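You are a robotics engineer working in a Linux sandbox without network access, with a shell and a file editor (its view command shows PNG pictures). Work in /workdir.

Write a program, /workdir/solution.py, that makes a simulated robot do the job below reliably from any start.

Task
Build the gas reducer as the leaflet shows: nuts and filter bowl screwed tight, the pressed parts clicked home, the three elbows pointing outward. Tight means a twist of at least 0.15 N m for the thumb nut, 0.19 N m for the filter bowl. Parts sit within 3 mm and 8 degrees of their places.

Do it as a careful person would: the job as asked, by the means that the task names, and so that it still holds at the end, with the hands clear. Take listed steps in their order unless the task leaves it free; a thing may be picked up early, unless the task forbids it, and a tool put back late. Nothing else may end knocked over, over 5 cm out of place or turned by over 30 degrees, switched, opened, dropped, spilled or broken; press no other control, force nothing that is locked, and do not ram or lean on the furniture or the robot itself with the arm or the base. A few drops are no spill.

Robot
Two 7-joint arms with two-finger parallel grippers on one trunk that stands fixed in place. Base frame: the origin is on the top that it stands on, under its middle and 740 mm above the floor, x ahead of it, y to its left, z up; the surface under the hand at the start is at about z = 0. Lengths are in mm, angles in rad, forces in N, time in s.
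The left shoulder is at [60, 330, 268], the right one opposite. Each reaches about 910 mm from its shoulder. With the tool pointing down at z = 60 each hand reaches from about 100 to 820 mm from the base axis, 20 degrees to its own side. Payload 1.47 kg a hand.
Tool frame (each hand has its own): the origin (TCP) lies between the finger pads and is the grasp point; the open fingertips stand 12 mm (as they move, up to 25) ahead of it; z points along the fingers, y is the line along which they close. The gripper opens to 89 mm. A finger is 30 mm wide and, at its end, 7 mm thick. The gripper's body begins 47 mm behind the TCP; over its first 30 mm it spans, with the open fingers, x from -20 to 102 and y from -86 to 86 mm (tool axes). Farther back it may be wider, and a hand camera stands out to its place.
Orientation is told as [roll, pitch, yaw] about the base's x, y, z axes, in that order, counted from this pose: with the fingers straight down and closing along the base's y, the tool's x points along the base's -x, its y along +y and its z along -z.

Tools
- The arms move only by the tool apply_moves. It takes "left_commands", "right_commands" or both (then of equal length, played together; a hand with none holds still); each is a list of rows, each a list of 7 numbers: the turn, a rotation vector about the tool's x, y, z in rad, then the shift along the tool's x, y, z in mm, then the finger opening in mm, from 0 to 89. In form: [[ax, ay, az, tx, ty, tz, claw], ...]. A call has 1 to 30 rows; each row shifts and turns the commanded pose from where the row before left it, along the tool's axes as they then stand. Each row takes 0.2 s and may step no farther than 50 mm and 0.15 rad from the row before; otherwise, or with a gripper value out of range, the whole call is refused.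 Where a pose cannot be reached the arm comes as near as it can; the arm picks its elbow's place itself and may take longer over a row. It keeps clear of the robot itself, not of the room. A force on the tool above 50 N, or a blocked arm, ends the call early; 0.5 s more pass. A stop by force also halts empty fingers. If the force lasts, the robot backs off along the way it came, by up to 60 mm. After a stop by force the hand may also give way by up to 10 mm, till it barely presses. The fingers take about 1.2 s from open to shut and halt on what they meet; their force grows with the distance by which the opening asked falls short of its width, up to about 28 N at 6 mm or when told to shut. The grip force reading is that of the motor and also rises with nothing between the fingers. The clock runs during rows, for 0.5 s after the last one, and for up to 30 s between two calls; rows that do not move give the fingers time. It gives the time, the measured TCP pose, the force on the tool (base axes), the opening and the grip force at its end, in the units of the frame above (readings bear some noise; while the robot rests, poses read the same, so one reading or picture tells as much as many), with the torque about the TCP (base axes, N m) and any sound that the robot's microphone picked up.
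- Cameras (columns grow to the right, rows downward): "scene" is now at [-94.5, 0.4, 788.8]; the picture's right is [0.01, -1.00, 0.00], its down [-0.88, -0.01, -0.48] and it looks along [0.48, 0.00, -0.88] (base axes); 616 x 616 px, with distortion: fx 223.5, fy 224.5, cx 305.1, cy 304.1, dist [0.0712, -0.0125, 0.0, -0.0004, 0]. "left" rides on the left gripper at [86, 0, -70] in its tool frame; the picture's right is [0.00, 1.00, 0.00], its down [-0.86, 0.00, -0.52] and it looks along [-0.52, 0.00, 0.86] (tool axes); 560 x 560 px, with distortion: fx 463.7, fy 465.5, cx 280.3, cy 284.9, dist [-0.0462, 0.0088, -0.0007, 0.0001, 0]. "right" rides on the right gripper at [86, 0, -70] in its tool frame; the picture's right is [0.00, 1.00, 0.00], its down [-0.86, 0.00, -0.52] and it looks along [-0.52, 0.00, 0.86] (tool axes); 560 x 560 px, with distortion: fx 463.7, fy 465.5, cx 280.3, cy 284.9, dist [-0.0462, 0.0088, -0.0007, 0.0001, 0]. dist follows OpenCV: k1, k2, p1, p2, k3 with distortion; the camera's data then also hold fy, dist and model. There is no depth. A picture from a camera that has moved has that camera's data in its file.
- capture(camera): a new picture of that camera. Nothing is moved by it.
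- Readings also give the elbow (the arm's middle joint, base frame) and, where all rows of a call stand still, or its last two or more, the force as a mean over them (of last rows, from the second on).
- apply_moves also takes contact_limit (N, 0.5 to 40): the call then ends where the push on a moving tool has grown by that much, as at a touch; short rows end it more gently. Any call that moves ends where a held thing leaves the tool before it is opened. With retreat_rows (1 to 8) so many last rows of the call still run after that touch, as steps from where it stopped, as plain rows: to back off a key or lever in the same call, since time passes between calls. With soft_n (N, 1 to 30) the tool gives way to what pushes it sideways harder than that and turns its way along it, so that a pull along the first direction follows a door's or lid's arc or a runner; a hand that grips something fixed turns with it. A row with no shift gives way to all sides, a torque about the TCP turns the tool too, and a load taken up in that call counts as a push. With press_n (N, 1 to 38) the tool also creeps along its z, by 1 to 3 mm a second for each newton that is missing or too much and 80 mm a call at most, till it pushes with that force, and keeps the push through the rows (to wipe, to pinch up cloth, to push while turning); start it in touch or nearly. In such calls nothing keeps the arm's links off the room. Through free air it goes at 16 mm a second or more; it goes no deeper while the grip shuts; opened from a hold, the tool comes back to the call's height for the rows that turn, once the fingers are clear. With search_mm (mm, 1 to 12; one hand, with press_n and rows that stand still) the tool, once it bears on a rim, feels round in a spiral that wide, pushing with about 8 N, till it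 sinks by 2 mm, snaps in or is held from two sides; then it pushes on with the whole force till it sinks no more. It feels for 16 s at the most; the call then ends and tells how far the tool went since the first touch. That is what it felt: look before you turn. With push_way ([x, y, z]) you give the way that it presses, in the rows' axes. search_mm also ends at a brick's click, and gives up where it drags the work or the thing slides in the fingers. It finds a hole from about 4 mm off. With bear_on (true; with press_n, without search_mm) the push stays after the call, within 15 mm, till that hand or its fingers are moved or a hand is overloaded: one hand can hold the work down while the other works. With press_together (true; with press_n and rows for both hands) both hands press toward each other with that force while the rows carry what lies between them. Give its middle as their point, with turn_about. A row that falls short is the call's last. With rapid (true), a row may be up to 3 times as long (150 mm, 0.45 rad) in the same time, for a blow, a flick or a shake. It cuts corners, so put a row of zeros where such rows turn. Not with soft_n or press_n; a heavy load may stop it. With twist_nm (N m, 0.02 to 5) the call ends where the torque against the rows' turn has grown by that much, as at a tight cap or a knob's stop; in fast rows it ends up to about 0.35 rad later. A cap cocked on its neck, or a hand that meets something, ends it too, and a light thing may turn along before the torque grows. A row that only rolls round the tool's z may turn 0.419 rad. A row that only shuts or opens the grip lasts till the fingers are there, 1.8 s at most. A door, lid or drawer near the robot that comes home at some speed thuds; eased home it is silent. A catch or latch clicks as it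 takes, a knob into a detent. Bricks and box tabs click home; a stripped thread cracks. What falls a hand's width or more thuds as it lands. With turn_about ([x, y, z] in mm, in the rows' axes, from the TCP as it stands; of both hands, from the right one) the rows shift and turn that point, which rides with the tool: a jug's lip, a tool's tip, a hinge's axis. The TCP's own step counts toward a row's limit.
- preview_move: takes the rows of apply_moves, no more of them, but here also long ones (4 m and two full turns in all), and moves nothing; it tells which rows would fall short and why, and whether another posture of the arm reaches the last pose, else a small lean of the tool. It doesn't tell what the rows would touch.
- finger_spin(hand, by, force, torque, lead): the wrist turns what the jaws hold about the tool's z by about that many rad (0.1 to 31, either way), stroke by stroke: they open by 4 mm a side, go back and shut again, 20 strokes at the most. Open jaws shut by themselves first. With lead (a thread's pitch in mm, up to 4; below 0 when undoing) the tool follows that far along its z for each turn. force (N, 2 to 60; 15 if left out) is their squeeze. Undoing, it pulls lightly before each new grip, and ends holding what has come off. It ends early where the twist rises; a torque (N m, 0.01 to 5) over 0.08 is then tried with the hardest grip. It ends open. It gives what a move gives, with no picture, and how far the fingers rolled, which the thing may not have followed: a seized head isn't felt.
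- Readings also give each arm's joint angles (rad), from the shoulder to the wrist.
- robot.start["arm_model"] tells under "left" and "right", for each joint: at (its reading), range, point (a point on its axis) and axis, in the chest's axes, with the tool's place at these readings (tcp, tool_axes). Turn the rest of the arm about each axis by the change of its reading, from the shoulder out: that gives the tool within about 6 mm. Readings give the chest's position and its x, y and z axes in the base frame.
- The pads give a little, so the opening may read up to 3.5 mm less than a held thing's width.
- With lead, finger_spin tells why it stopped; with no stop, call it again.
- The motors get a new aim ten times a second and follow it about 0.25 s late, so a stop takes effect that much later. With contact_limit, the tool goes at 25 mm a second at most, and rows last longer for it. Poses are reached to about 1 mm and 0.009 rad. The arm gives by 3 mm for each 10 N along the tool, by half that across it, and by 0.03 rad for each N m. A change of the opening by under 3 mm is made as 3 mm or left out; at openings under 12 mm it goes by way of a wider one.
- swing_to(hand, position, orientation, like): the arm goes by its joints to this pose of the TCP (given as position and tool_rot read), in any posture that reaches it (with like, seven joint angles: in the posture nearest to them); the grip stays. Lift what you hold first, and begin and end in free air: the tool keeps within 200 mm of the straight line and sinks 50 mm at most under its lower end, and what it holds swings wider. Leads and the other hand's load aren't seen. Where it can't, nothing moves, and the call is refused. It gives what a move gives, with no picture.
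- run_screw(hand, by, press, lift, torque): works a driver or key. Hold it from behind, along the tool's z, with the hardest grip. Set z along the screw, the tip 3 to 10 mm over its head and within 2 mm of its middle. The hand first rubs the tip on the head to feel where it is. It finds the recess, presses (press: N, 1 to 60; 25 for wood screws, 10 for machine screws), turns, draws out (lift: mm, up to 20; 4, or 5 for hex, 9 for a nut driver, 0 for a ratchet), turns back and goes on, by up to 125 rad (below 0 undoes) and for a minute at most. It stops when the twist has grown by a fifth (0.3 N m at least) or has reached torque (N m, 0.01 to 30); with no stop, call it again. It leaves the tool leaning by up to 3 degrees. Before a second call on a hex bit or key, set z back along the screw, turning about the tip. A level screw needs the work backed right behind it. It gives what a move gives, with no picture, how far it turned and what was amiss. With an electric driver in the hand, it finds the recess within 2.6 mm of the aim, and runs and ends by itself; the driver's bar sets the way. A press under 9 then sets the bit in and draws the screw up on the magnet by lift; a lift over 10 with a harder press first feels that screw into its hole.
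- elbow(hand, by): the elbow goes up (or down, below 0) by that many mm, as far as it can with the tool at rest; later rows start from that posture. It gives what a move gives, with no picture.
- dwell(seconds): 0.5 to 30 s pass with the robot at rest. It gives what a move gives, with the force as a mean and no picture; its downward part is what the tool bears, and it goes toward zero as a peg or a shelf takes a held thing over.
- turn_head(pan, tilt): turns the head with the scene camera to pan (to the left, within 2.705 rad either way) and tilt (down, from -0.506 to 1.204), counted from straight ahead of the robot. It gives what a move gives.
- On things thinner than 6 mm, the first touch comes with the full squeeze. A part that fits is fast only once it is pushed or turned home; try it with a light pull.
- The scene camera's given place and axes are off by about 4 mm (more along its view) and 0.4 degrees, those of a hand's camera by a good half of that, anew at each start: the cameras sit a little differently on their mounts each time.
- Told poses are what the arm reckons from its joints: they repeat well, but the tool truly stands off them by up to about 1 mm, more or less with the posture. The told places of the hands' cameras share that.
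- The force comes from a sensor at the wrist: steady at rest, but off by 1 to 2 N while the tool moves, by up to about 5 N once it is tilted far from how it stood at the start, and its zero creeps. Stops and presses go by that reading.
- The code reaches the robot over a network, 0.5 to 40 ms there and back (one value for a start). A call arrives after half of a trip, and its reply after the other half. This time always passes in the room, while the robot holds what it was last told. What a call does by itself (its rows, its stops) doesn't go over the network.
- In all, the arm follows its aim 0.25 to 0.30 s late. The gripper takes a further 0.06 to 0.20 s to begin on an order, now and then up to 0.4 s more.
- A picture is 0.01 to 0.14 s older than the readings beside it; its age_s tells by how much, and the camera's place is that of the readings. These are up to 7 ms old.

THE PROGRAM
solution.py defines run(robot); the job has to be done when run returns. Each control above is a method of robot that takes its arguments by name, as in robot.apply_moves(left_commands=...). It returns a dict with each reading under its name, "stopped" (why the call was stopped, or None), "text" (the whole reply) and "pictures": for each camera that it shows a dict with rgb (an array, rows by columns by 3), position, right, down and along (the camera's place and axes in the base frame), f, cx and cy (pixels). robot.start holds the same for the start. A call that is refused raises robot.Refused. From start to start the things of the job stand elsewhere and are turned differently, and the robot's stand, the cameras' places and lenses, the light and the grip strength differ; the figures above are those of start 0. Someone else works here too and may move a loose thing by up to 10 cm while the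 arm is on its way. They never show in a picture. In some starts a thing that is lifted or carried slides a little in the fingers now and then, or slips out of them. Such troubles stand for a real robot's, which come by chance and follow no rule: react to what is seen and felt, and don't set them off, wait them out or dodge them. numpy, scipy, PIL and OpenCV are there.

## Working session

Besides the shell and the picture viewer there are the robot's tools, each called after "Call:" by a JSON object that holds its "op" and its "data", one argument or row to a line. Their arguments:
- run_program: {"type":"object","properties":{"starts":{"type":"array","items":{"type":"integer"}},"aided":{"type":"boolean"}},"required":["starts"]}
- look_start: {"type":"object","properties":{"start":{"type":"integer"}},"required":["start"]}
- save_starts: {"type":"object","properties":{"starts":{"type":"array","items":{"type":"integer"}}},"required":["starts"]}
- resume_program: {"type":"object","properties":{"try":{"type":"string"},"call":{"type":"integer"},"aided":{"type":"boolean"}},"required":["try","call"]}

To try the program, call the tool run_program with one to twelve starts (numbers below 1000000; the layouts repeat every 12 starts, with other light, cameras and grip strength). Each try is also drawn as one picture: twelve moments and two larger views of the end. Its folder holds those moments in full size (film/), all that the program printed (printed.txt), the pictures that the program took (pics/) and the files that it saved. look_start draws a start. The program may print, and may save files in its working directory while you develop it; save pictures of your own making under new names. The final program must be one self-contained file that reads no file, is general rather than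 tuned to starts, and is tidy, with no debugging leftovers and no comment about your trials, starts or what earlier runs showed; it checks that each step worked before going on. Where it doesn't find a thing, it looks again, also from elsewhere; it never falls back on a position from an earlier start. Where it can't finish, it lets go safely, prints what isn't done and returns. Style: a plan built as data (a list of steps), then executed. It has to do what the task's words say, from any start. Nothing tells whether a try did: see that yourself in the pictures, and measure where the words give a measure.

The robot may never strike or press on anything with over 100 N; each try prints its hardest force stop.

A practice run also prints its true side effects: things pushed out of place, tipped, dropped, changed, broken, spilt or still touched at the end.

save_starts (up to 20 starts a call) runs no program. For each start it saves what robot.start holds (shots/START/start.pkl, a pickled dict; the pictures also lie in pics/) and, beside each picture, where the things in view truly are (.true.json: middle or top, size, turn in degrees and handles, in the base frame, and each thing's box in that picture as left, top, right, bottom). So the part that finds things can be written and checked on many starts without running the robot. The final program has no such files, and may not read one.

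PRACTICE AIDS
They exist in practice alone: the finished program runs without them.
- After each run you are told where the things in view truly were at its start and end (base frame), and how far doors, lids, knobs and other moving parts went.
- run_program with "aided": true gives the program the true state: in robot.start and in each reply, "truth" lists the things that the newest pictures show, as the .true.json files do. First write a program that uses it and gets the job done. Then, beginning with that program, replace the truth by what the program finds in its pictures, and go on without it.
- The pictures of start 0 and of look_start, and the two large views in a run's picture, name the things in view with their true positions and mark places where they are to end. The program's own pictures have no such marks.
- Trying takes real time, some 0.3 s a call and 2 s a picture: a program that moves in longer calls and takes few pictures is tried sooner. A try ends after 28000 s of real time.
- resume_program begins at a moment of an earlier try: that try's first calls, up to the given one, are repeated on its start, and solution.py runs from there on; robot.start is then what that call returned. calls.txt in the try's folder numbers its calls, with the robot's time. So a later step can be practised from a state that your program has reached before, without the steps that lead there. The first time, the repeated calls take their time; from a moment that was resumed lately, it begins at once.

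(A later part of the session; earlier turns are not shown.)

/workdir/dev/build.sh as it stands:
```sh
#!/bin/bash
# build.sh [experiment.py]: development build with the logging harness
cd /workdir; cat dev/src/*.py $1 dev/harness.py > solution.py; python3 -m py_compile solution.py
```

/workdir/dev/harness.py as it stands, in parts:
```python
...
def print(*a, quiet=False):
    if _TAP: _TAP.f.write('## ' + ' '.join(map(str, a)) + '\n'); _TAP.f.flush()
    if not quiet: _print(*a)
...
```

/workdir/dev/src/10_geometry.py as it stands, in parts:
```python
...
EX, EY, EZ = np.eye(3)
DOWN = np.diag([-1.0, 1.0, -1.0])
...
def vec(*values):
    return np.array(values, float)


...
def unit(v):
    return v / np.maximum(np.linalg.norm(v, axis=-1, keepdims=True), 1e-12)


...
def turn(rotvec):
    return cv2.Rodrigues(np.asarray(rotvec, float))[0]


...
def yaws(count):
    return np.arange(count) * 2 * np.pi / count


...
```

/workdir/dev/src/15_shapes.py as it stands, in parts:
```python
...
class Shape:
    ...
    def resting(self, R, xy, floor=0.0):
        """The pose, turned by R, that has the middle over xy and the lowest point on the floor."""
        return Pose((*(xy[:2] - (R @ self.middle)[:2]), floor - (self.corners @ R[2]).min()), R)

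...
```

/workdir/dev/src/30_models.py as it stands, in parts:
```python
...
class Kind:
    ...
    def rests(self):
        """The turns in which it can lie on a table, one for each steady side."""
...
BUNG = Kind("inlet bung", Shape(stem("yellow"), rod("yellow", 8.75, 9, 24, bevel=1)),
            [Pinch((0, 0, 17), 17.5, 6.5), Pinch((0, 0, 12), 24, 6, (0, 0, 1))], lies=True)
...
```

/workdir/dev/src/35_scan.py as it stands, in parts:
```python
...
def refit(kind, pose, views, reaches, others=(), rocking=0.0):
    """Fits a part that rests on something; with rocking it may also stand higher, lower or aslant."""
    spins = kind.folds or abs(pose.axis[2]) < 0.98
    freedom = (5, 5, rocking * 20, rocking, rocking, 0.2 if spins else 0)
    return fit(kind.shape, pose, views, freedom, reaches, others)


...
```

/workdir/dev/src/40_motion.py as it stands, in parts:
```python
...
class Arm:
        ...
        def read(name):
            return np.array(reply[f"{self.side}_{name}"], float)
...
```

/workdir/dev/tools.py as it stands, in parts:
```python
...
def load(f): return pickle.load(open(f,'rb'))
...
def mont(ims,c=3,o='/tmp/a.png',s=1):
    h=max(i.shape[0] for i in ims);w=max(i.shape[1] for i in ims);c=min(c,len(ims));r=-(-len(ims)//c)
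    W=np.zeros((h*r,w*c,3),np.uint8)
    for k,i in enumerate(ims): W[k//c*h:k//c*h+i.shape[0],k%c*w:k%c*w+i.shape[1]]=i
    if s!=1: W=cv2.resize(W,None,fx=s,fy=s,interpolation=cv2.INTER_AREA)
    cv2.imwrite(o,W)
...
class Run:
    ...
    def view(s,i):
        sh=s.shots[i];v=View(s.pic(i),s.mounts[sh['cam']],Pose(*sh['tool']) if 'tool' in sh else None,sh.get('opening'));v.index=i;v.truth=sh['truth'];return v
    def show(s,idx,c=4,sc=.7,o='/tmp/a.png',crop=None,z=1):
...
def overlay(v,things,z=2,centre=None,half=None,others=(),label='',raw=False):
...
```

```bash
cd /workdir; grep '^##' runs/013_start7/log.txt | grep -v -E '^## (seen|hold)' | cut -c1-170 | tail -34; grep -B3 -A1 "search_mm" runs/013_start7/log.txt | grep -v '^##' | head -8 | cut -c1-420;  grep '^##' runs/013_start4/log.txt | grep -v -E '^## (seen|body|there|between|width|hold|pressed)' | cut -c1-110 | head -32
```

```text
## body [344.65  99.79   0.39] -0.0026 0.68 3905
## touch True [-0.4  -0.54  6.58]
## search [ 0.09 -0.07  4.51] 
## search [ 0.25 -0.2   4.89] 
## body [344.33  99.65   0.42] -0.0033 0.67 3887
## touch True [0.32 0.15 6.68]
## search [0.67 0.2  4.64] 
## search [0.8  0.84 4.77] 
## inlet bung: the inlet bung does not go in
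## ===== inlet bung
## move left yaw 1.57 tilt 0.95 open 31.5 to [416. 118.  36.] yaw -4.46 tries 1
## there [-0.27 -0.11  0.  ] 0.8 0.8
## there [-0.39 -0.03  0.  ] 0.83 0.67
## between [445.81 -68.49   8.61] up [-1. -0.  0.] off [-0.45  0.22 -0.14]
## width 0.1
## body [345.29 100.13   0.43] -0.0007 0.64 4488
## touch True [-0.04  0.17  6.24]
## search [-0.22  0.45  4.6 ] 
## body [345.49 100.05   0.3 ] -0.001 0.66 4408
## touch True [0.49 0.38 6.41]
## search [-0.41  1.71  4.81] : it sank and bears again, or is held from two sides; the comm
## body [345.41 100.29   0.54] -0.0006 0.65 4042
## touch True [0.04 0.44 5.88]
## search [-0.05  0.77  3.47] 
## search [0.33 0.97 3.63] 
## body [345.85  99.68   0.74] 0.0004 0.63 4015
## measure [0.09 0.03 1.12] [-0.03  0.09] yaw 96.2 0.36 376
## body [345.17  99.92   0.58] -0.0026 0.76 6792
## measure [-0.03 -0.01  2.93] [0.01 0.  ] yaw 96.2 0.25 303
## body [345.9   99.64   1.27] -0.0002 0.8 7605
## measure [-0.02 -0.02  4.8 ] [0.01 0.03] yaw 96.2 0.21 307
## inlet bung: the inlet bung does not show in its place
## Not done: inlet bung, temperature sensor, valve pin, valve lever, diaphragm, main spring, spring seat, cover, thumb nut, thumb nut, thumb nut, thumb nut, adjuster cap,
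## real 858s, in calls 798s, pictures 58
100 t184.9 apply_moves {'right':(4,[0.0,0.0,0.0,9.35,0.01,13.23],9.5)} -> [421.8,99.2,70.6] [0.005,-0.616,1.817] [-0.3,-0.4,0.1] [0.05,-0.03,-0.03] 17.6 19.2 q[1.3,0.5,-0.6,2.0,1.3,0.8,1.1] 
101 t186.9 apply_moves {'right':(13,[0.0,0.0,-0.0,8.06,-0.24,11.97],9.5),'contact_limit':3} -> [421.7,100.2,66.3] [0.004,-0.62,1.818] [0.2,0.4,0.6] [0.02,0.0,0.0] 17.6 19.7 q[1.3,0.5,-0.6,2.0,1.3,0.8,1.1] stopped in row 7 (right hand): the force on the tool changed by as much as was asked; the commanded pose now lies on the row's line, as far along as the tool got
102 t204.1 apply_moves {'right':(4,[0.0,0.0,0.0,0.0,0.0,0.0],9.5),'press_n':6,'search_mm':4,'push_way':[0.581035160537305,-0.0032555051452868855,0.8138719456435619]} -> [421.5,99.2,64.1] [0.005,-0.632,1.791] [-0.3,-5.2,6.9] [-0.05,0.0,0.0] 17.6 19.1 q[1.2,0.5,-0.5,2.0,1.3,0.8,1.1] the right tool went since the first touch: [-0.6, -0.9, -1.4]
--
108 t209.7 apply_moves {'right':(4,[0.0,0.0,0.0,9.28,0.01,13.28],9.5)} -> [422.2,99.8,71.0] [0.0,-0.611,1.824] [-0.3,0.2,0.1] [-0.02,-0.03,-0.02] 17.6 19.2 q[1.2,0.5,-0.5,2.0,1.3,0.8,1.1] 
109 t211.6 apply_moves {'right':(13,[0.0,0.0,0.0,8.23,0.17,12.02],9.5),'contact_limit':3} -> [422.1,99.7,66.2] [0.002,-0.613,1.824] [-0.4,0.4,0.7] [-0.02,0.0,0.0] 17.6 19.4 q[1.2,0.5,-0.5,2.0,1.3,0.8,1.1] stopped in row 7 (right hand): the force on the tool changed by as much as was asked; the commanded pose now lies on the row's line, as far along as the tool got
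110 t228.8 apply_moves {'right':(4,[0.0,0.0,0.0,0.0,0.0,0.0],9.5),'press_n':6,'search_mm':4,'push_way':[0.5753238225639663,-0.0016358503686920711,0.8179240937788528]} -> [422.2,100.3,64.2] [0.016,-0.63,1.812] [-2.0,2.6,4.4] [0.07,0.01,-0.02] 17.6 19.4 q[1.2,0.5,-0.5,2.0,1.3,0.8,1.1] the right tool went since the first touch: [0.2, 0.4, -1.6]
--
## fixture [336.45 209.07   0.  ] 0.01 0.75
## fixture [492.1 231.    0. ] -0.03 0.94
## fixture [257.39 -40.69   0.  ] 0.0 0.98
## calibrate left [345.03 199.99   0.71] 0.79 [ 0.05 -0.12  4.52]
## calibrate right [345.39 200.15   0.47] 0.76 [-3.67 -2.51 -1.26]
## ===== inlet bung
## no move 0
## move left yaw -4.25 tilt 0.0 open 31.5 to [ 492. -250.    9.] yaw -3.14 tries 3
## move left yaw -3.14 tilt 0.95 open 31.5 to [417. 219.  36.] yaw -4.44 tries 1
## touch True [-0.2   0.22  5.28]
## search [-0.15  0.31  2.06] : it sank and bears again, or is held from two sides; the comm
## search [-0.12  0.26  1.57] 
## measure [0.13 0.09 3.73] [ 0.19 -0.1 ] yaw 107.6 0.61 368
## measure [0.06 0.08 3.05] [ 0.12 -0.01] yaw 107.6 0.56 382
## top 3.75
## measure [ 0.22 -0.12  0.7 ] [ 0.33 -0.26] yaw 107.6 0.65 467
## NO CLICK
## ===== temperature sensor
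## move left yaw -3.84 tilt 0.95 open 29.6 to [417. 182.  36.] yaw -4.1 tries 1
## touch True [0.83 0.77 6.12]
## search [-0.28  2.06 -0.23] : it sank and bears again, or is held from two sides; the comm
## measure [0.4  0.44 2.02] [ 0.74 -0.06] yaw 125.0 0.82 542
## measure [0.32 0.24 3.57] [0.56 0.3 ] yaw 125.0 0.58 521
## top 1.24
## measure [-0.1   0.06  1.12] [0.26 0.12] yaw 125.0 0.38 617
## measure [ 0.    0.06 -0.93] [-0.06  0.16] yaw 125.0 0.6 360
## NO CLICK
## ===== valve pin
## move left yaw -3.93 tilt 0.0 open 25.7 to [345. 217.  30.] yaw -4.71 tries 1
## touch True [ 0.37 -0.22  3.1 ]
## search [-0.63  0.49 -0.92] : it sank and bears again, or is held from two sides; the comm
## measure [-0.17 -0.14  0.01] [-0.02 -0.22] yaw -45.3 0.83 244
```

```bash
cd /workdir; cat > /tmp/t.py <<'E'
exec(open('/workdir/dev/tools.py').read())
r=Run(13,7)
print([(i,s.get('by')) for i,s in enumerate(r.shots)][14:])
n=len(r.shots)
r.show([22,23,24,n-4,n-3,n-2],c=3,sc=.9)
for i in (n-3,n-1): print([t for t in r.shots[i]['truth'] if 'bung' in t['name']])
E
python3 /tmp/t.py
```

```text
[(14, 'watch'), (15, 'watch'), (16, 'watch'), (17, 'watch'), (18, 'pick'), (19, 'pick'), (20, 'check_hold'), (21, 'watch'), (22, 'pick'), (23, 'pick'), (24, 'check_hold'), (25, 'check_hold'), (26, 'check_hold'), (27, 'check_hold'), (28, 'watch'), (29, 'pick'), (30, 'pick'), (31, 'check_hold'), (32, 'check_hold'), (33, 'check_hold'), (34, 'check_hold'), (35, 'watch'), (36, 'pick'), (37, 'pick'), (38, 'check_hold'), (39, 'check_hold'), (40, 'check_hold'), (41, 'check_hold'), (42, 'watch'), (43, 'pick'), (44, 'pick'), (45, 'check_hold'), (46, 'check_hold'), (47, 'check_hold'), (48, 'check_hold'), (49, 'watch'), (50, 'pick'), (51, 'pick'), (52, 'check_hold'), (53, 'check_hold'), (54, 'check_hold'),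 (55, 'examine'), (56, 'watch'), (57, 'watch')]
[]
[]
```

View /tmp/a.png

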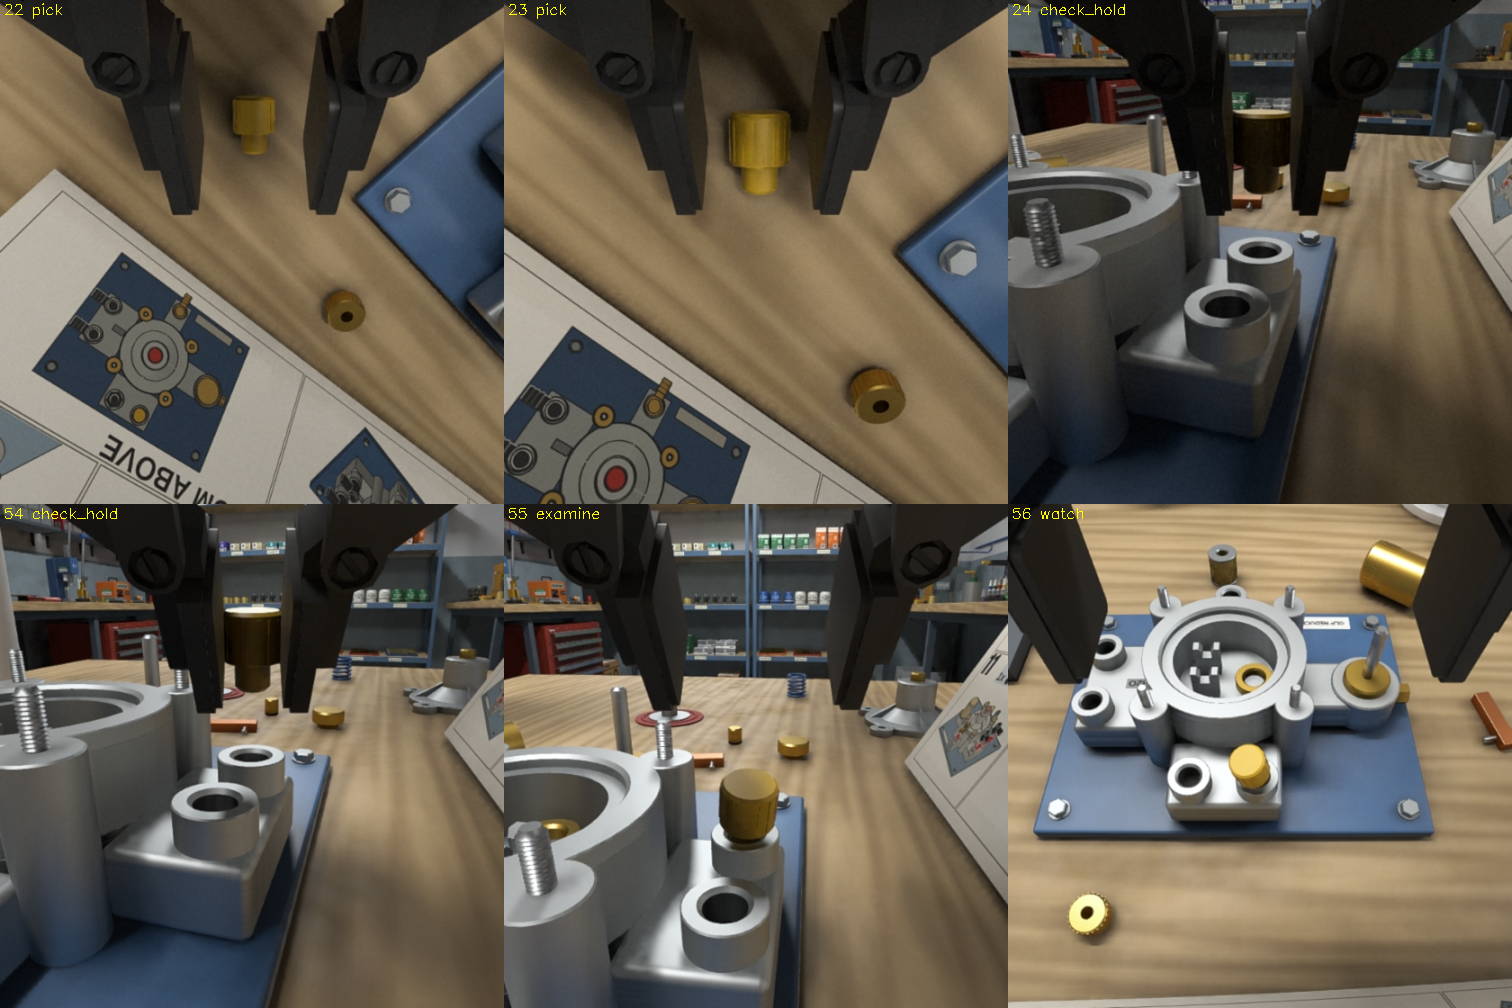

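```bash
cd /workdir; cat dev/e7.py | head -14; cat > /tmp/t.py <<'E'
exec(open('/workdir/dev/tools.py').read())
r=Run(13,7)
ims=[]
for i,c in ((23,(447.19,-71.43,8.31)),(30,(444.83,-68.8,8.52))):
    v=r.view(i); sc=None
    best=max((refit(BUNG,BUNG.shape.resting(turn(EZ*y)@BUNG.rests[0],vec(*c)),[v,r.view(i-1)],(8,5,3,2),rocking=.03) for y in yaws(16)),key=lambda f:f.score)
    print(best.score)
    ims+=[overlay(v,[(BUNG.shape,best.pose)],4,vec(*c),60),overlay(v,[],4,vec(*c),60,raw=True)]
v=r.view(55); ims.append(overlay(v,[],4,vec(417,119,45),60,raw=True))
v=r.view(57); ims.append(overlay(v,[],4,vec(417,119,45),60,raw=True))
mont(ims,3)
E
python3 /tmp/t.py
```

```text
def run(robot):
    job = Job(robot)
    job.find_fixtures()
    for arm in job.arms: job.calibrate(arm)
    step = PLAN[1] if job.body.p[1] > 150 else PLAN[8] if job.body.p[1] > 50 else PLAN[13]
    part = job.find(step.kind, job.body((0, -200, 0)))
    move = job.choose(part, *job.aims(step, part.pose)); arm = move.arm
    job.pick(part, move)
    wanted = job.body.inv @ move.goal
    for mode, d in (('push', (0, 0)), ('push', (1.5, 0)), ('push', (0, 1.5)), ('push', (-1.5, 0)), ('push', (0, -1.5)), ('push', (3.5, 0)), ('search', (1.5, 0)), ('search', (0, -3)), ('search', (-3, 0)), ('soft', (0, 1.8)), ('soft', (1.8, 0))):
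        job.sight_body(arm, job.bring(arm, job.body @ wanted, move.rise)); arm.trim()
        tool = (job.body @ wanted @ arm.load.pose.inv).shifted(vec(*d, step.mouth - wanted.p[2]))
        arm.line(tool.raised(4), step=10, rest=2); arm.trim(); free = arm.force
0.8118961505102041
0.7856599855176996
```

View /tmp/a.png

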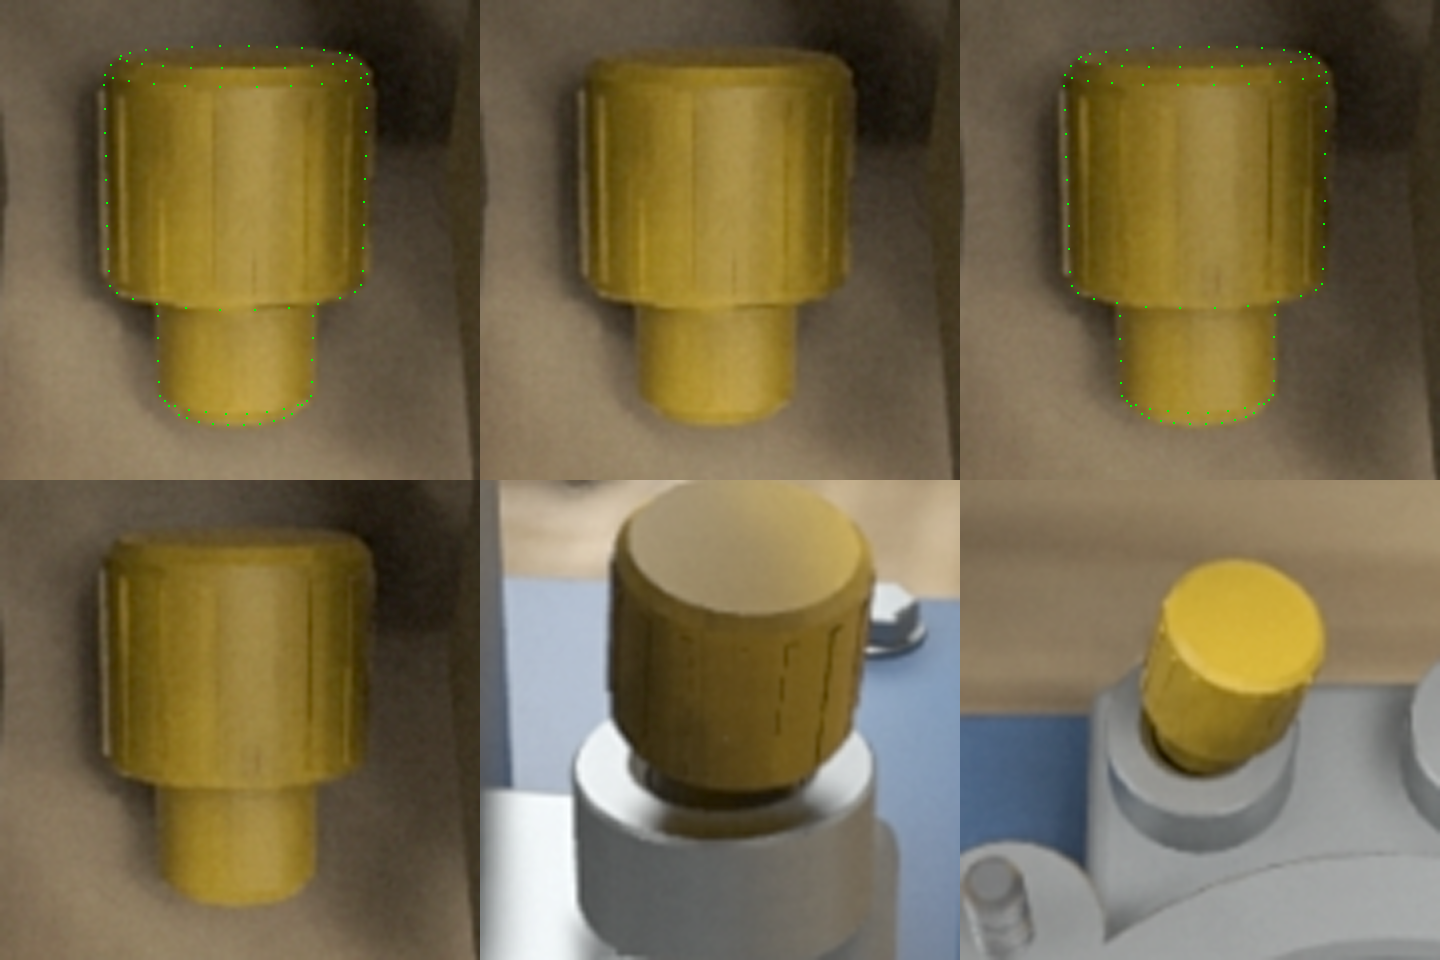

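```bash
cd /workdir; cat > dev/e8.py <<'E'

def run(robot):
    way = vec(0.581, -0.003, 0.814); still = [[0.0]*6+[9.5]]
    robot.capture(camera='right')
    robot.apply_moves(right_commands=[[0,0,0,*(way*1.2).tolist(),9.5]]*10, contact_limit=3)
    robot.capture(camera='right')
    for f in (2, 4, 6, 9, 12, 15, 18, 21, 24, 27):
        r = robot.apply_moves(right_commands=still*8, press_n=f, push_way=way.tolist())
        robot.capture(camera='right')
        if 'snap' in r['text']: break
E
dev/build.sh dev/e8.py
```

```text
(no output)
```

Call:
{"op": "resume_program", "data": {
  "try": "013_start7",
  "call": 100,
  "aided": true
}}

```text
start 7: the program ran to its end; ended at 209 s after 23 calls; force stops 0; side effects: red bung is still touched; picture: runs/014_start7/film.png
truly, at the start (base frame, mm): valve pin middle [376.0, 339.0, 7.0], turned 37.0 degrees; valve lever middle [355.0, 282.0, 4.0], turned 11.0 degrees; diaphragm middle [293.0, 415.0, 11.0], turned 30.0 degrees; main spring middle [424.0, 549.0, 15.0], turned 50.0 degrees; spring seat middle [427.0, 310.0, 7.0], turned 3.0 degrees; reducer cover middle [545.0, 422.0, 27.0], turned -178.0 degrees; filter element middle [200.0, 89.0, 13.0], turned 81.0 degrees; ring magnet middle [152.0, 301.0, 5.0], turned -90.0 degrees; thumb nut middle [401.0, -268.0, 7.0], turned -23.0 degrees; thumb nut middle [481.0, 32.0, 7.0], turned 161.0 degrees; thumb nut middle [387.0, -109.0, 7.0], turned -127.0 degrees; thumb nut middle [372.0, -372.0, 7.0], turned -156.0 degrees; adjuster cap middle [260.0, -280.0, 7.0], turned -161.0 degrees; filter bowl middle [218.0, 234.0, 19.0], turned 52.0 degrees; water elbow middle [426.0, -165.0, 9.0], turned 50.0 degrees; water elbow middle [521.0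, -208.0, 9.0], turned 51.0 degrees
truly, at the end (base frame, mm): valve pin middle [376.0, 339.0, 7.0], turned 37.0 degrees; valve lever middle [355.0, 282.0, 4.0], turned 11.0 degrees; diaphragm middle [293.0, 415.0, 11.0], turned 30.0 degrees; main spring middle [424.0, 549.0, 15.0], turned 50.0 degrees; spring seat middle [427.0, 310.0, 7.0], turned 3.0 degrees; reducer cover middle [545.0, 422.0, 27.0], turned -178.0 degrees; filter element middle [200.0, 89.0, 13.0], turned 81.0 degrees; ring magnet middle [152.0, 301.0, 5.0], turned -90.0 degrees; thumb nut middle [401.0, -268.0, 7.0], turned -23.0 degrees; thumb nut middle [481.0, 32.0, 7.0], turned 161.0 degrees; thumb nut middle [387.0, -109.0, 7.0], turned -127.0 degrees; adjuster cap middle [260.0, -280.0, 7.0], turned -161.0 degrees; filter bowl middle [218.0, 234.0, 19.0], turned 52.0 degrees; water elbow middle [426.0, -165.0, 9.0], turned 50.0 degrees; water elbow middle [521.0, -208.0, 9.0], turned 51.0 degrees; gas elbow middle [156.0, -119.0, 8.0], turned -77.0 degrees
real 37s, in calls 37s, pictures 12
```

```bash
cd /workdir; ls runs | tail -2; sed -E "s/,'push_way[^}]*//" runs/014*/log.txt | grep -v capture | cut -c1-220; cat > /tmp/t.py <<'E'
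exec(open('/workdir/dev/tools.py').read())
d=glob.glob('/workdir/runs/014*')[0]
S=load(d+'/shots.pkl')
for s in S: print([(t['centre'],t.get('foot_top_z'),t.get('tilt')) for t in s['truth'] if 'bung' in t['name']])
fs=sorted(glob.glob(d+'/pics/*right.png'))[-len(S):]
mont([np.ascontiguousarray(cv2.imread(f)[::-1,::-1][80:320,190:370]) for f in fs],6,s=1.4)
E
python3 /tmp/t.py
```

```text
013_start7
014_start7
2 t186.8 apply_moves {'right':(10,[0.0,0.0,0.0,6.97,-0.04,9.77],9.5),'contact_limit':3} -> [422.0,100.0,66.1] [0.004,-0.616,1.817] [0.1,0.7,0.5] [0.03,0.0,-0.01] 17.6 19.6 q[1.3,0.5,-0.6,2.0,1.3,0.8,1.1] stopped in row 7
4 t189.1 apply_moves {'right':(8,[0.0,0.0,0.0,0.0,0.0,0.0],9.5),'press_n':2} -> [422.0,99.9,66.3] [0.005,-0.618,1.815] [0.1,1.8,1.5] [0.05,0.0,-0.01] 17.6 19.2 q[1.3,0.5,-0.6,2.0,1.3,0.8,1.1] 
6 t191.3 apply_moves {'right':(8,[0.0,0.0,0.0,0.0,0.0,0.0],9.5),'press_n':4} -> [422.1,99.9,65.8] [0.005,-0.621,1.817] [-1.9,0.0,5.2] [0.1,0.03,0.0] 17.6 19.4 q[1.3,0.5,-0.6,2.0,1.3,0.8,1.1] 
8 t193.6 apply_moves {'right':(8,[0.0,0.0,0.0,0.0,0.0,0.0],9.5),'press_n':6} -> [422.0,100.0,65.2] [0.003,-0.621,1.819] [-2.6,-0.7,7.1] [0.11,0.05,0.02] 17.6 19.2 q[1.3,0.5,-0.6,2.0,1.3,0.8,1.1] 
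10 t195.8 apply_moves {'right':(8,[0.0,0.0,0.0,0.0,0.0,0.0],9.5),'press_n':9} -> [422.1,99.9,64.7] [0.003,-0.625,1.82] [-3.0,0.1,8.5] [0.14,0.07,0.04] 17.6 19.2 q[1.3,0.5,-0.6,2.0,1.3,0.8,1.1] 
12 t198.1 apply_moves {'right':(8,[0.0,0.0,0.0,0.0,0.0,0.0],9.5),'press_n':12} -> [422.2,100.2,64.4] [0.005,-0.627,1.82] [-5.0,-2.9,12.8] [0.15,0.16,0.09] 17.6 19.5 q[1.3,0.5,-0.6,2.0,1.3,0.8,1.1] 
14 t200.3 apply_moves {'right':(8,[0.0,0.0,0.0,0.0,0.0,0.0],9.5),'press_n':15} -> [422.3,100.2,64.0] [0.005,-0.628,1.821] [-5.8,-3.8,14.4] [0.21,0.18,0.11] 17.6 19.0 q[1.3,0.5,-0.6,2.0,1.3,0.8,1.1] 
16 t202.5 apply_moves {'right':(8,[0.0,0.0,0.0,0.0,0.0,0.0],9.5),'press_n':18} -> [422.1,99.9,62.8] [0.007,-0.63,1.82] [-6.6,-4.6,17.2] [0.19,0.24,0.15] 17.6 19.6 q[1.3,0.5,-0.6,2.0,1.3,0.8,1.0] 
18 t204.8 apply_moves {'right':(8,[0.0,0.0,0.0,0.0,0.0,0.0],9.5),'press_n':21} -> [422.2,99.8,62.4] [0.007,-0.634,1.822] [-7.8,-5.9,20.4] [0.24,0.29,0.21] 17.6 19.2 q[1.2,0.5,-0.6,2.0,1.3,0.8,1.0] 
20 t207.0 apply_moves {'right':(8,[0.0,0.0,0.0,0.0,0.0,0.0],9.5),'press_n':24} -> [422.3,99.8,61.9] [0.007,-0.637,1.822] [-9.2,-7.3,24.1] [0.24,0.35,0.23] 17.6 19.4 q[1.2,0.5,-0.6,2.0,1.3,0.9,1.0] 
22 t209.2 apply_moves {'right':(8,[0.0,0.0,0.0,0.0,0.0,0.0],9.5),'press_n':27} -> [422.3,99.8,61.8] [0.009,-0.637,1.822] [-10.1,-8.2,26.6] [0.22,0.42,0.23] 17.6 18.9 q[1.2,0.5,-0.6,2.0,1.3,0.9,1.0] 
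## real 37s, in calls 37s, pictures 12
[]
[]
[]
[]
[]
[]
[]
[]
[]
[]
[]
[]
```

View /tmp/a.png

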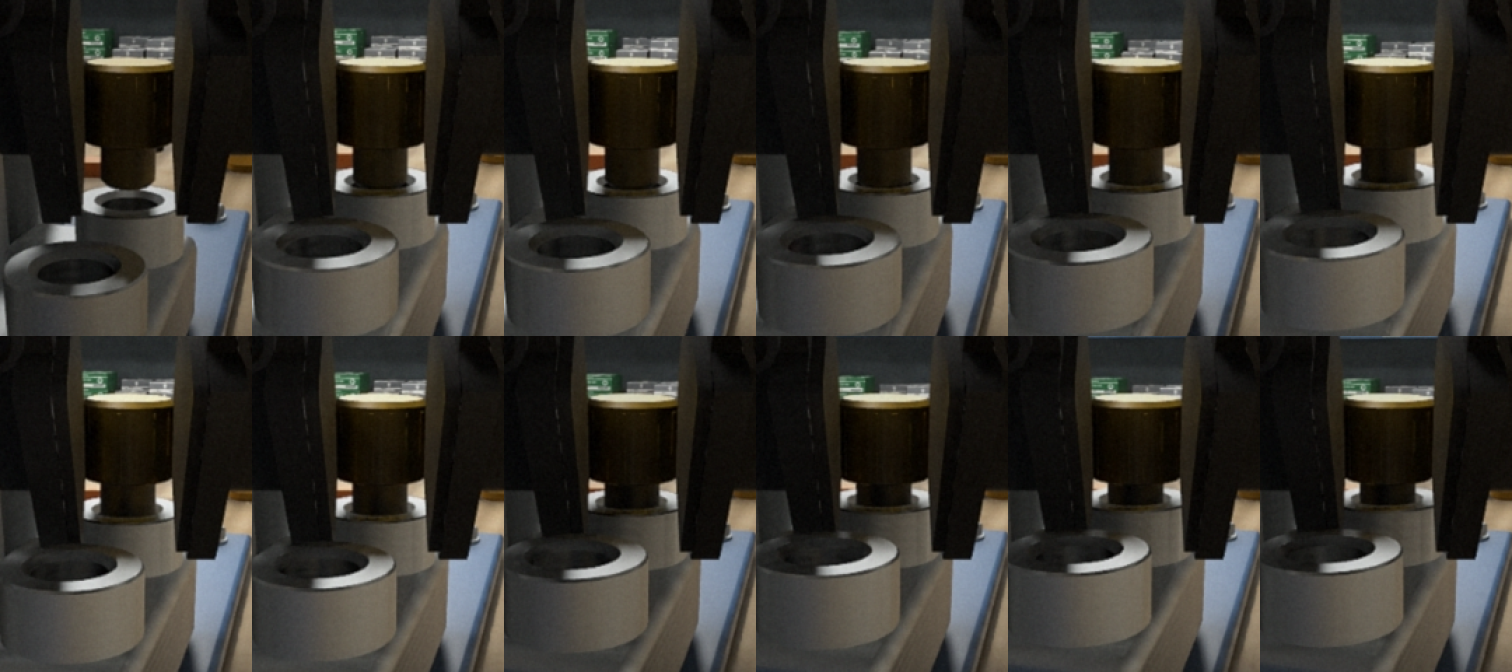

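```bash
cd /workdir; cat > dev/e8.py <<'E'

def run(robot):
    R = Rotation.from_euler('xyz', robot.start['right_tool_rot']).as_matrix() @ DOWN
    inward = unit(vec(60-417, -330-119, 0))
    way = -R[2]; still = [[0.0]*6+[9.5]]
    robot.apply_moves(right_commands=[[0,0,0,*(way*1.2).tolist(),9.5]]*10, contact_limit=3)
    for f, lean in ((8, .25), (14, .25), (14, .5), (14, .75), (20, .5), (23, .5), (26, .5), (29, .5), (32, .5), (35, .5)):
        r = robot.apply_moves(right_commands=still*8, press_n=f, push_way=(unit(inward*lean - EZ) @ R).tolist())
        robot.capture(camera='right')
        if 'snap' in r['text']: break
    robot.dwell(seconds=1)
    print(list(robot.start))
E
dev/build.sh dev/e8.py
```

```text
(no output)
```

Call:
{"op": "resume_program", "data": {
  "try": "013_start7",
  "call": 100
}}

```text
start 7: the program ran to its end; ended at 211 s after 22 calls; force stops 0; side effects: red bung is still touched; picture: runs/015_start7/film.png
truly, at the start (base frame, mm): valve pin middle [376.0, 339.0, 7.0], turned 37.0 degrees; valve lever middle [355.0, 282.0, 4.0], turned 11.0 degrees; diaphragm middle [293.0, 415.0, 11.0], turned 30.0 degrees; main spring middle [424.0, 549.0, 15.0], turned 50.0 degrees; spring seat middle [427.0, 310.0, 7.0], turned 3.0 degrees; reducer cover middle [545.0, 422.0, 27.0], turned -178.0 degrees; filter element middle [200.0, 89.0, 13.0], turned 81.0 degrees; ring magnet middle [152.0, 301.0, 5.0], turned -90.0 degrees; thumb nut middle [401.0, -268.0, 7.0], turned -23.0 degrees; thumb nut middle [481.0, 32.0, 7.0], turned 161.0 degrees; thumb nut middle [387.0, -109.0, 7.0], turned -127.0 degrees; thumb nut middle [372.0, -372.0, 7.0], turned -156.0 degrees; adjuster cap middle [260.0, -280.0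, 7.0], turned -161.0 degrees; filter bowl middle [218.0, 234.0, 19.0], turned 52.0 degrees; water elbow middle [426.0, -165.0, 9.0], turned 50.0 degrees; water elbow middle [521.0, -208.0, 9.0], turned 51.0 degrees
truly, at the end (base frame, mm): valve pin middle [376.0, 339.0, 7.0], turned 37.0 degrees; valve lever middle [355.0, 282.0, 4.0], turned 11.0 degrees; diaphragm middle [293.0, 415.0, 11.0], turned 30.0 degrees; main spring middle [424.0, 549.0, 15.0], turned 50.0 degrees; spring seat middle [427.0, 310.0, 7.0], turned 3.0 degrees; reducer cover middle [545.0, 422.0, 27.0], turned -178.0 degrees; filter element middle [200.0, 89.0, 13.0], turned 81.0 degrees; ring magnet middle [152.0, 301.0, 5.0], turned -90.0 degrees; thumb nut middle [401.0, -268.0, 7.0], turned -23.0 degrees; thumb nut middle [387.0, -109.0, 7.0], turned -127.0 degrees; adjuster cap middle [260.0, -280.0, 7.0], turned -161.0 degrees; filter bowl middle [218.0, 234.0, 19.0], turned 52.0 degrees; water elbow middle [426.0, -165.0, 9.0], turned 50.0 degrees; water elbow middle [521.0, -208.0, 9.0], turned 51.0 degrees; gas elbow middle [156.0, -119.0, 8.0], turned -77.0 degrees; temperature sensor middle [334.0, -292.0, 8.0], turned 126.0 degrees
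['stopped', 'text', 'time', 'left_position', 'left_tool_rot', 'left_wrist_force', 'left_mean force', 'left_moment', 'left_grip_width', 'left_grip_force', 'left_joint angles', 'left_elbow', 'right_position', 'right_tool_rot', 'right_wrist_force', 'right_mean force', 'right_moment', 'right_grip_width', 'right_grip_force', 'right_joint angles', 'right_elbow', "right joints allow a turn about the tool's z of", 'chest position', 'chest axes', 'head pan, tilt', 'pictures', 'arm_model']
real 37s, in calls 37s, pictures 10
```

```bash
cd /workdir; sed -E "s/,'push_way[^}]*//" runs/015*/log.txt | grep -v capture | cut -c1-230; grep -B2 -A3 -E "50 N|over 50|above" runs/013_start4/log.txt | cut -c1-400 | head -12; grep '^##' runs/013_start4/log.txt | grep -v -E '^## (body|between|width|hold|pressed|NO CLICK)' | sed -n '/===== gas/,$p' | cut -c1-140
```

```text
1 t186.7 apply_moves {'right':(10,[0.0,0.0,0.0,6.93,-0.05,9.79],9.5),'contact_limit':3} -> [422.0,100.1,66.2] [0.004,-0.616,1.817] [-0.2,0.6,0.7] [0.0,-0.04,-0.03] 17.6 19.1 q[1.3,0.5,-0.6,2.0,1.3,0.8,1.1] stopped in row 6 (right 
2 t188.9 apply_moves {'right':(8,[0.0,0.0,0.0,0.0,0.0,0.0],9.5),'press_n':8} -> [421.9,99.9,64.5] [0.0,-0.628,1.822] [-1.8,0.7,9.1] [0.15,0.07,0.02] 17.6 18.6 q[1.3,0.5,-0.6,2.0,1.3,0.8,1.1] 
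4 t191.1 apply_moves {'right':(8,[0.0,0.0,0.0,0.0,0.0,0.0],9.5),'press_n':14} -> [421.8,99.7,63.7] [-0.004,-0.633,1.824] [-2.6,-1.1,14.6] [0.26,0.13,0.05] 17.6 19.2 q[1.3,0.5,-0.6,2.0,1.3,0.8,1.0] 
6 t193.4 apply_moves {'right':(8,[0.0,0.0,0.0,0.0,0.0,0.0],9.5),'press_n':14} -> [421.9,99.6,62.8] [-0.007,-0.637,1.826] [-2.1,0.0,16.5] [0.36,0.1,0.0] 17.6 19.2 q[1.3,0.5,-0.6,2.0,1.4,0.8,1.0] 
8 t195.6 apply_moves {'right':(8,[0.0,0.0,0.0,0.0,0.0,0.0],9.5),'press_n':14} -> [421.8,99.4,62.7] [-0.011,-0.64,1.827] [-0.7,1.7,16.8] [0.39,0.08,-0.02] 17.6 19.2 q[1.3,0.5,-0.6,2.0,1.4,0.8,1.0] 
10 t197.9 apply_moves {'right':(8,[0.0,0.0,0.0,0.0,0.0,0.0],9.5),'press_n':20} -> [421.7,99.1,61.9] [-0.014,-0.647,1.829] [-1.4,1.5,22.8] [0.49,0.11,-0.01] 17.6 19.1 q[1.2,0.5,-0.6,2.0,1.4,0.8,1.0] 
12 t200.1 apply_moves {'right':(8,[0.0,0.0,0.0,0.0,0.0,0.0],9.5),'press_n':23} -> [421.6,99.0,61.5] [-0.019,-0.651,1.833] [-0.9,2.4,25.0] [0.58,0.11,-0.02] 17.6 19.0 q[1.2,0.5,-0.6,2.0,1.4,0.8,1.0] 
14 t202.3 apply_moves {'right':(8,[0.0,0.0,0.0,0.0,0.0,0.0],9.5),'press_n':26} -> [421.5,98.7,61.1] [-0.021,-0.653,1.833] [-0.4,2.0,28.2] [0.59,0.15,-0.01] 17.6 19.0 q[1.2,0.5,-0.6,2.0,1.4,0.8,1.0] 
16 t204.6 apply_moves {'right':(8,[0.0,0.0,0.0,0.0,0.0,0.0],9.5),'press_n':29} -> [421.5,98.7,61.1] [-0.023,-0.655,1.834] [0.3,3.4,30.8] [0.52,0.17,-0.02] 17.6 19.7 q[1.2,0.5,-0.6,2.1,1.4,0.8,1.0] 
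18 t206.8 apply_moves {'right':(8,[0.0,0.0,0.0,0.0,0.0,0.0],9.5),'press_n':32} -> [421.5,98.7,61.0] [-0.024,-0.656,1.834] [0.2,3.9,35.4] [0.45,0.21,-0.02] 17.6 19.0 q[1.2,0.5,-0.6,2.1,1.4,0.8,1.0] 
20 t209.1 apply_moves {'right':(8,[0.0,0.0,0.0,0.0,0.0,0.0],9.5),'press_n':35} -> [421.5,98.6,61.0] [-0.024,-0.656,1.834] [-0.7,3.1,37.4] [0.43,0.2,-0.04] 17.6 19.3 q[1.2,0.5,-0.6,2.1,1.4,0.8,1.0] 
22 t210.7 dwell {'seconds':1} ->  
## ['stopped', 'text', 'time', 'left_position', 'left_tool_rot', 'left_wrist_force', 'left_mean force', 'left_moment', 'left_grip_width', 'left_grip_force', 'left_joint angles', 'left_elbow', 'right_position', 'right_tool_rot', 'r
## real 37s, in calls 37s, pictures 10
738 t1917.2 apply_moves {'right':(6,[0.0,0.0,0.0,0.0,0.0,0.0],0.0),'press_n':20} -> [367.5,121.0,90.4] [0.007,-0.001,-1.566] [-4.4,-7.3,18.8] [-0.18,0.05,0.05] 0.0 22.4 q[0.3,0.5,0.8,1.9,-0.5,0.9,-0.3] 
## pressed 20 1.43 [-4.4 -7.3 18.8] 0
739 t1918.2 apply_moves {'right':(6,[0.0,0.0,0.0,0.0,0.0,0.0],0.0),'press_n':28} -> [367.3,121.7,89.9] [0.007,-0.005,-1.566] [-0.4,0.2,0.1] [-0.02,0.02,0.04] 0.0 22.5 q[0.3,0.6,0.7,1.9,-0.5,0.9,-0.3] heard: snap | stops so far: 1, the hardest at 50 N | stopped in row 3 (right hand): the force on the tool passed its limit at 50 N (the readings are from after the stop); the commanded pose is now the
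## pressed 28 0.93 [-0.4  0.2  0.1] 0
740 t1920.0 apply_moves {'right':(6,[0.0,0.0,0.0,0.0,0.0,0.0],0.0),'press_n':34} -> [367.6,121.7,89.6] [0.012,-0.009,-1.564] [-9.4,-17.1,34.2] [-0.46,0.23,0.11] 0.0 22.1 q[0.3,0.6,0.7,1.9,-0.5,0.9,-0.3] stops so far: 1, the hardest at 50 N
## pressed 34 0.63 [ -9.4 -17.1  34.2] 0
741 t1921.7 apply_moves {'right':(6,[0.0,0.0,0.0,0.0,0.0,0.0],0.0),'press_n':38} -> [367.6,121.8,89.6] [0.012,-0.01,-1.564] [-10.6,-18.7,38.1] [-0.52,0.23,0.12] 0.0 22.1 q[0.3,0.6,0.7,1.9,-0.5,0.9,-0.3] stops so far: 1, the hardest at 50 N
## pressed 38 0.63 [-10.6 -18.7  38.1] 0
742 t1922.9 apply_moves {'right':(3,[0.01,0.01,0.0,-1.92,-0.48,-26.05],0.0)} -> [367.6,119.4,95.7] [-0.007,0.007,-1.569] [-0.6,0.3,-0.5] [-0.06,-0.06,0.04] 0.0 22.8 q[0.3,0.5,0.8,1.9,-0.5,0.9,-0.3] stops so far: 1, the hardest at 50 N
743 t1924.8 apply_moves {'right':(3,[0.0,0.0,0.0,0.0,0.0,0.0],50.0)} -> [367.5,119.4,96.3] [-0.005,0.007,-1.569] [-0.6,0.0,-0.7] [-0.01,-0.06,0.04] 49.9 0.0 q[0.3,0.5,0.8,1.9,-0.4,0.9,-0.3] stops so far: 1, the hardest at 50 N
744 tNone capture {'camera':'right'} -> #151 
## body [345.15 199.57   0.07] 0.0024 0.77 1546
## ===== gas elbow
## seen water elbow[229. 168.]0 gas elbow[165. 216.]0
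## move right yaw -1.41 tilt 0.95 open 53.3 to [274. 201.  36.] yaw 0.52 tries 1
## there [-0.22  0.91  0.  ] 0.8 0.88
## there [-0.43 -0.08  0.  ] 0.73 0.87
## touch True [0.83 0.32 2.51]
## search [ 2.43  0.77 -1.2 ] 
## measure [-1.03 -0.63  1.36] [-0.22 -0.19] yaw -67.9 0.68 575
## measure [ 0.13 -0.04  1.72] [ 0.1  -0.03] yaw -68.7 0.65 619
## measure [-0.11 -0.26  1.04] [ 0.1  -0.04] yaw -0.7 0.64 607
## measure [-0.1   0.14  1.29] [ 0.12 -0.09] yaw 0.2 0.64 566
## top 1.81
## measure [-0.09 -0.06  0.14] [ 0.28 -0.16] yaw 0.2 0.65 700
## ===== water elbow
## seen water elbow[229. 167.]0 water elbow[182. -26.]0?
## move right yaw 0.09 tilt -0.6 open 47.3 to [367. 121.  36.] yaw -0.7 tries 6
## there [1.53 0.54 0.  ] 0.61 0.58
## there [-2.89 -0.59  0.  ] 0.71 0.13
## water elbow: the water elbow is no longer where it was
## ===== water elbow
## seen water elbow[229. 167.]0 water elbow[181. -26.]0?
## move right yaw 0.09 tilt -0.6 open 47.3 to [367. 121.  36.] yaw -0.7 tries 6
## there [1.08 0.3  0.  ] 0.6 0.61
## there [-1.89 -0.09  0.  ] 0.76 0.12
## water elbow: the water elbow is no longer where it was
## ===== water elbow
## seen water elbow[229. 167.]0 water elbow[182. -26.]0?
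## move right yaw 0.09 tilt -0.6 open 47.3 to [367. 121.  36.] yaw -0.7 tries 6
## there [0.93 0.47 0.  ] 0.62 0.58
## there [-1.67 -0.5   0.  ] 0.74 0.21
## water elbow: the water elbow is no longer where it was
## ===== water elbow
## seen water elbow[229. 168.]0
## move right yaw -3.05 tilt 0.95 open 53.3 to [367. 121.  36.] yaw -3.49 tries 1
## there [0.51 0.21 0.  ] 0.79 0.88
## there [-0.22 -0.02  0.  ] 0.69 0.86
## touch True [-0.11  0.35 -0.29]
## measure [ 0.89 -0.31  1.84] [0.13 0.04] yaw -25.3 0.65 584
## measure [0.02 0.08 1.52] [0.17 0.22] yaw -24.3 0.77 575
## measure [-0.33 -0.05  1.47] [-0.17  0.17] yaw 1.1 0.78 572
## measure [-0.31  0.04  1.68] [-0.02  0.23] yaw 1.6 0.76 521
## top 1.83
## measure [-0.19  0.01  0.24] [-0.03  0.36] yaw 2.0 0.75 607
## ===== water elbow
## seen water elbow[181. -26.]0
## move right yaw -0.14 tilt 0.95 open 47.3 to [323. 120.  36.] yaw -3.14 tries 1
## there [-0.67 -0.45  0.  ] 0.79 0.83
## there [ 0.23 -0.39  0.  ] 0.68 0.83
## touch True [0.06 0.24 5.04]
## search [-0.74 -0.09 -0.13] 
## measure [ 0.79 -0.41  1.44] [-0.02  0.17] yaw -5.1 0.67 532
## measure [-0.07 -0.03  1.85] [-0.09  0.26] yaw -5.4 0.7 537
## measure [-0.17  0.04  0.97] [-0.02  0.3 ] yaw 0.2 0.69 543
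## measure [-0.17  0.1   1.09] [0.07 0.18] yaw 0.7 0.77 518
## top 1.7
## measure [-0.16  0.05  0.3 ] [0.02 0.2 ] yaw 0.5 0.69 598
## The gas reducer is built.
## real 2126s, in calls 2002s, pictures 161
```

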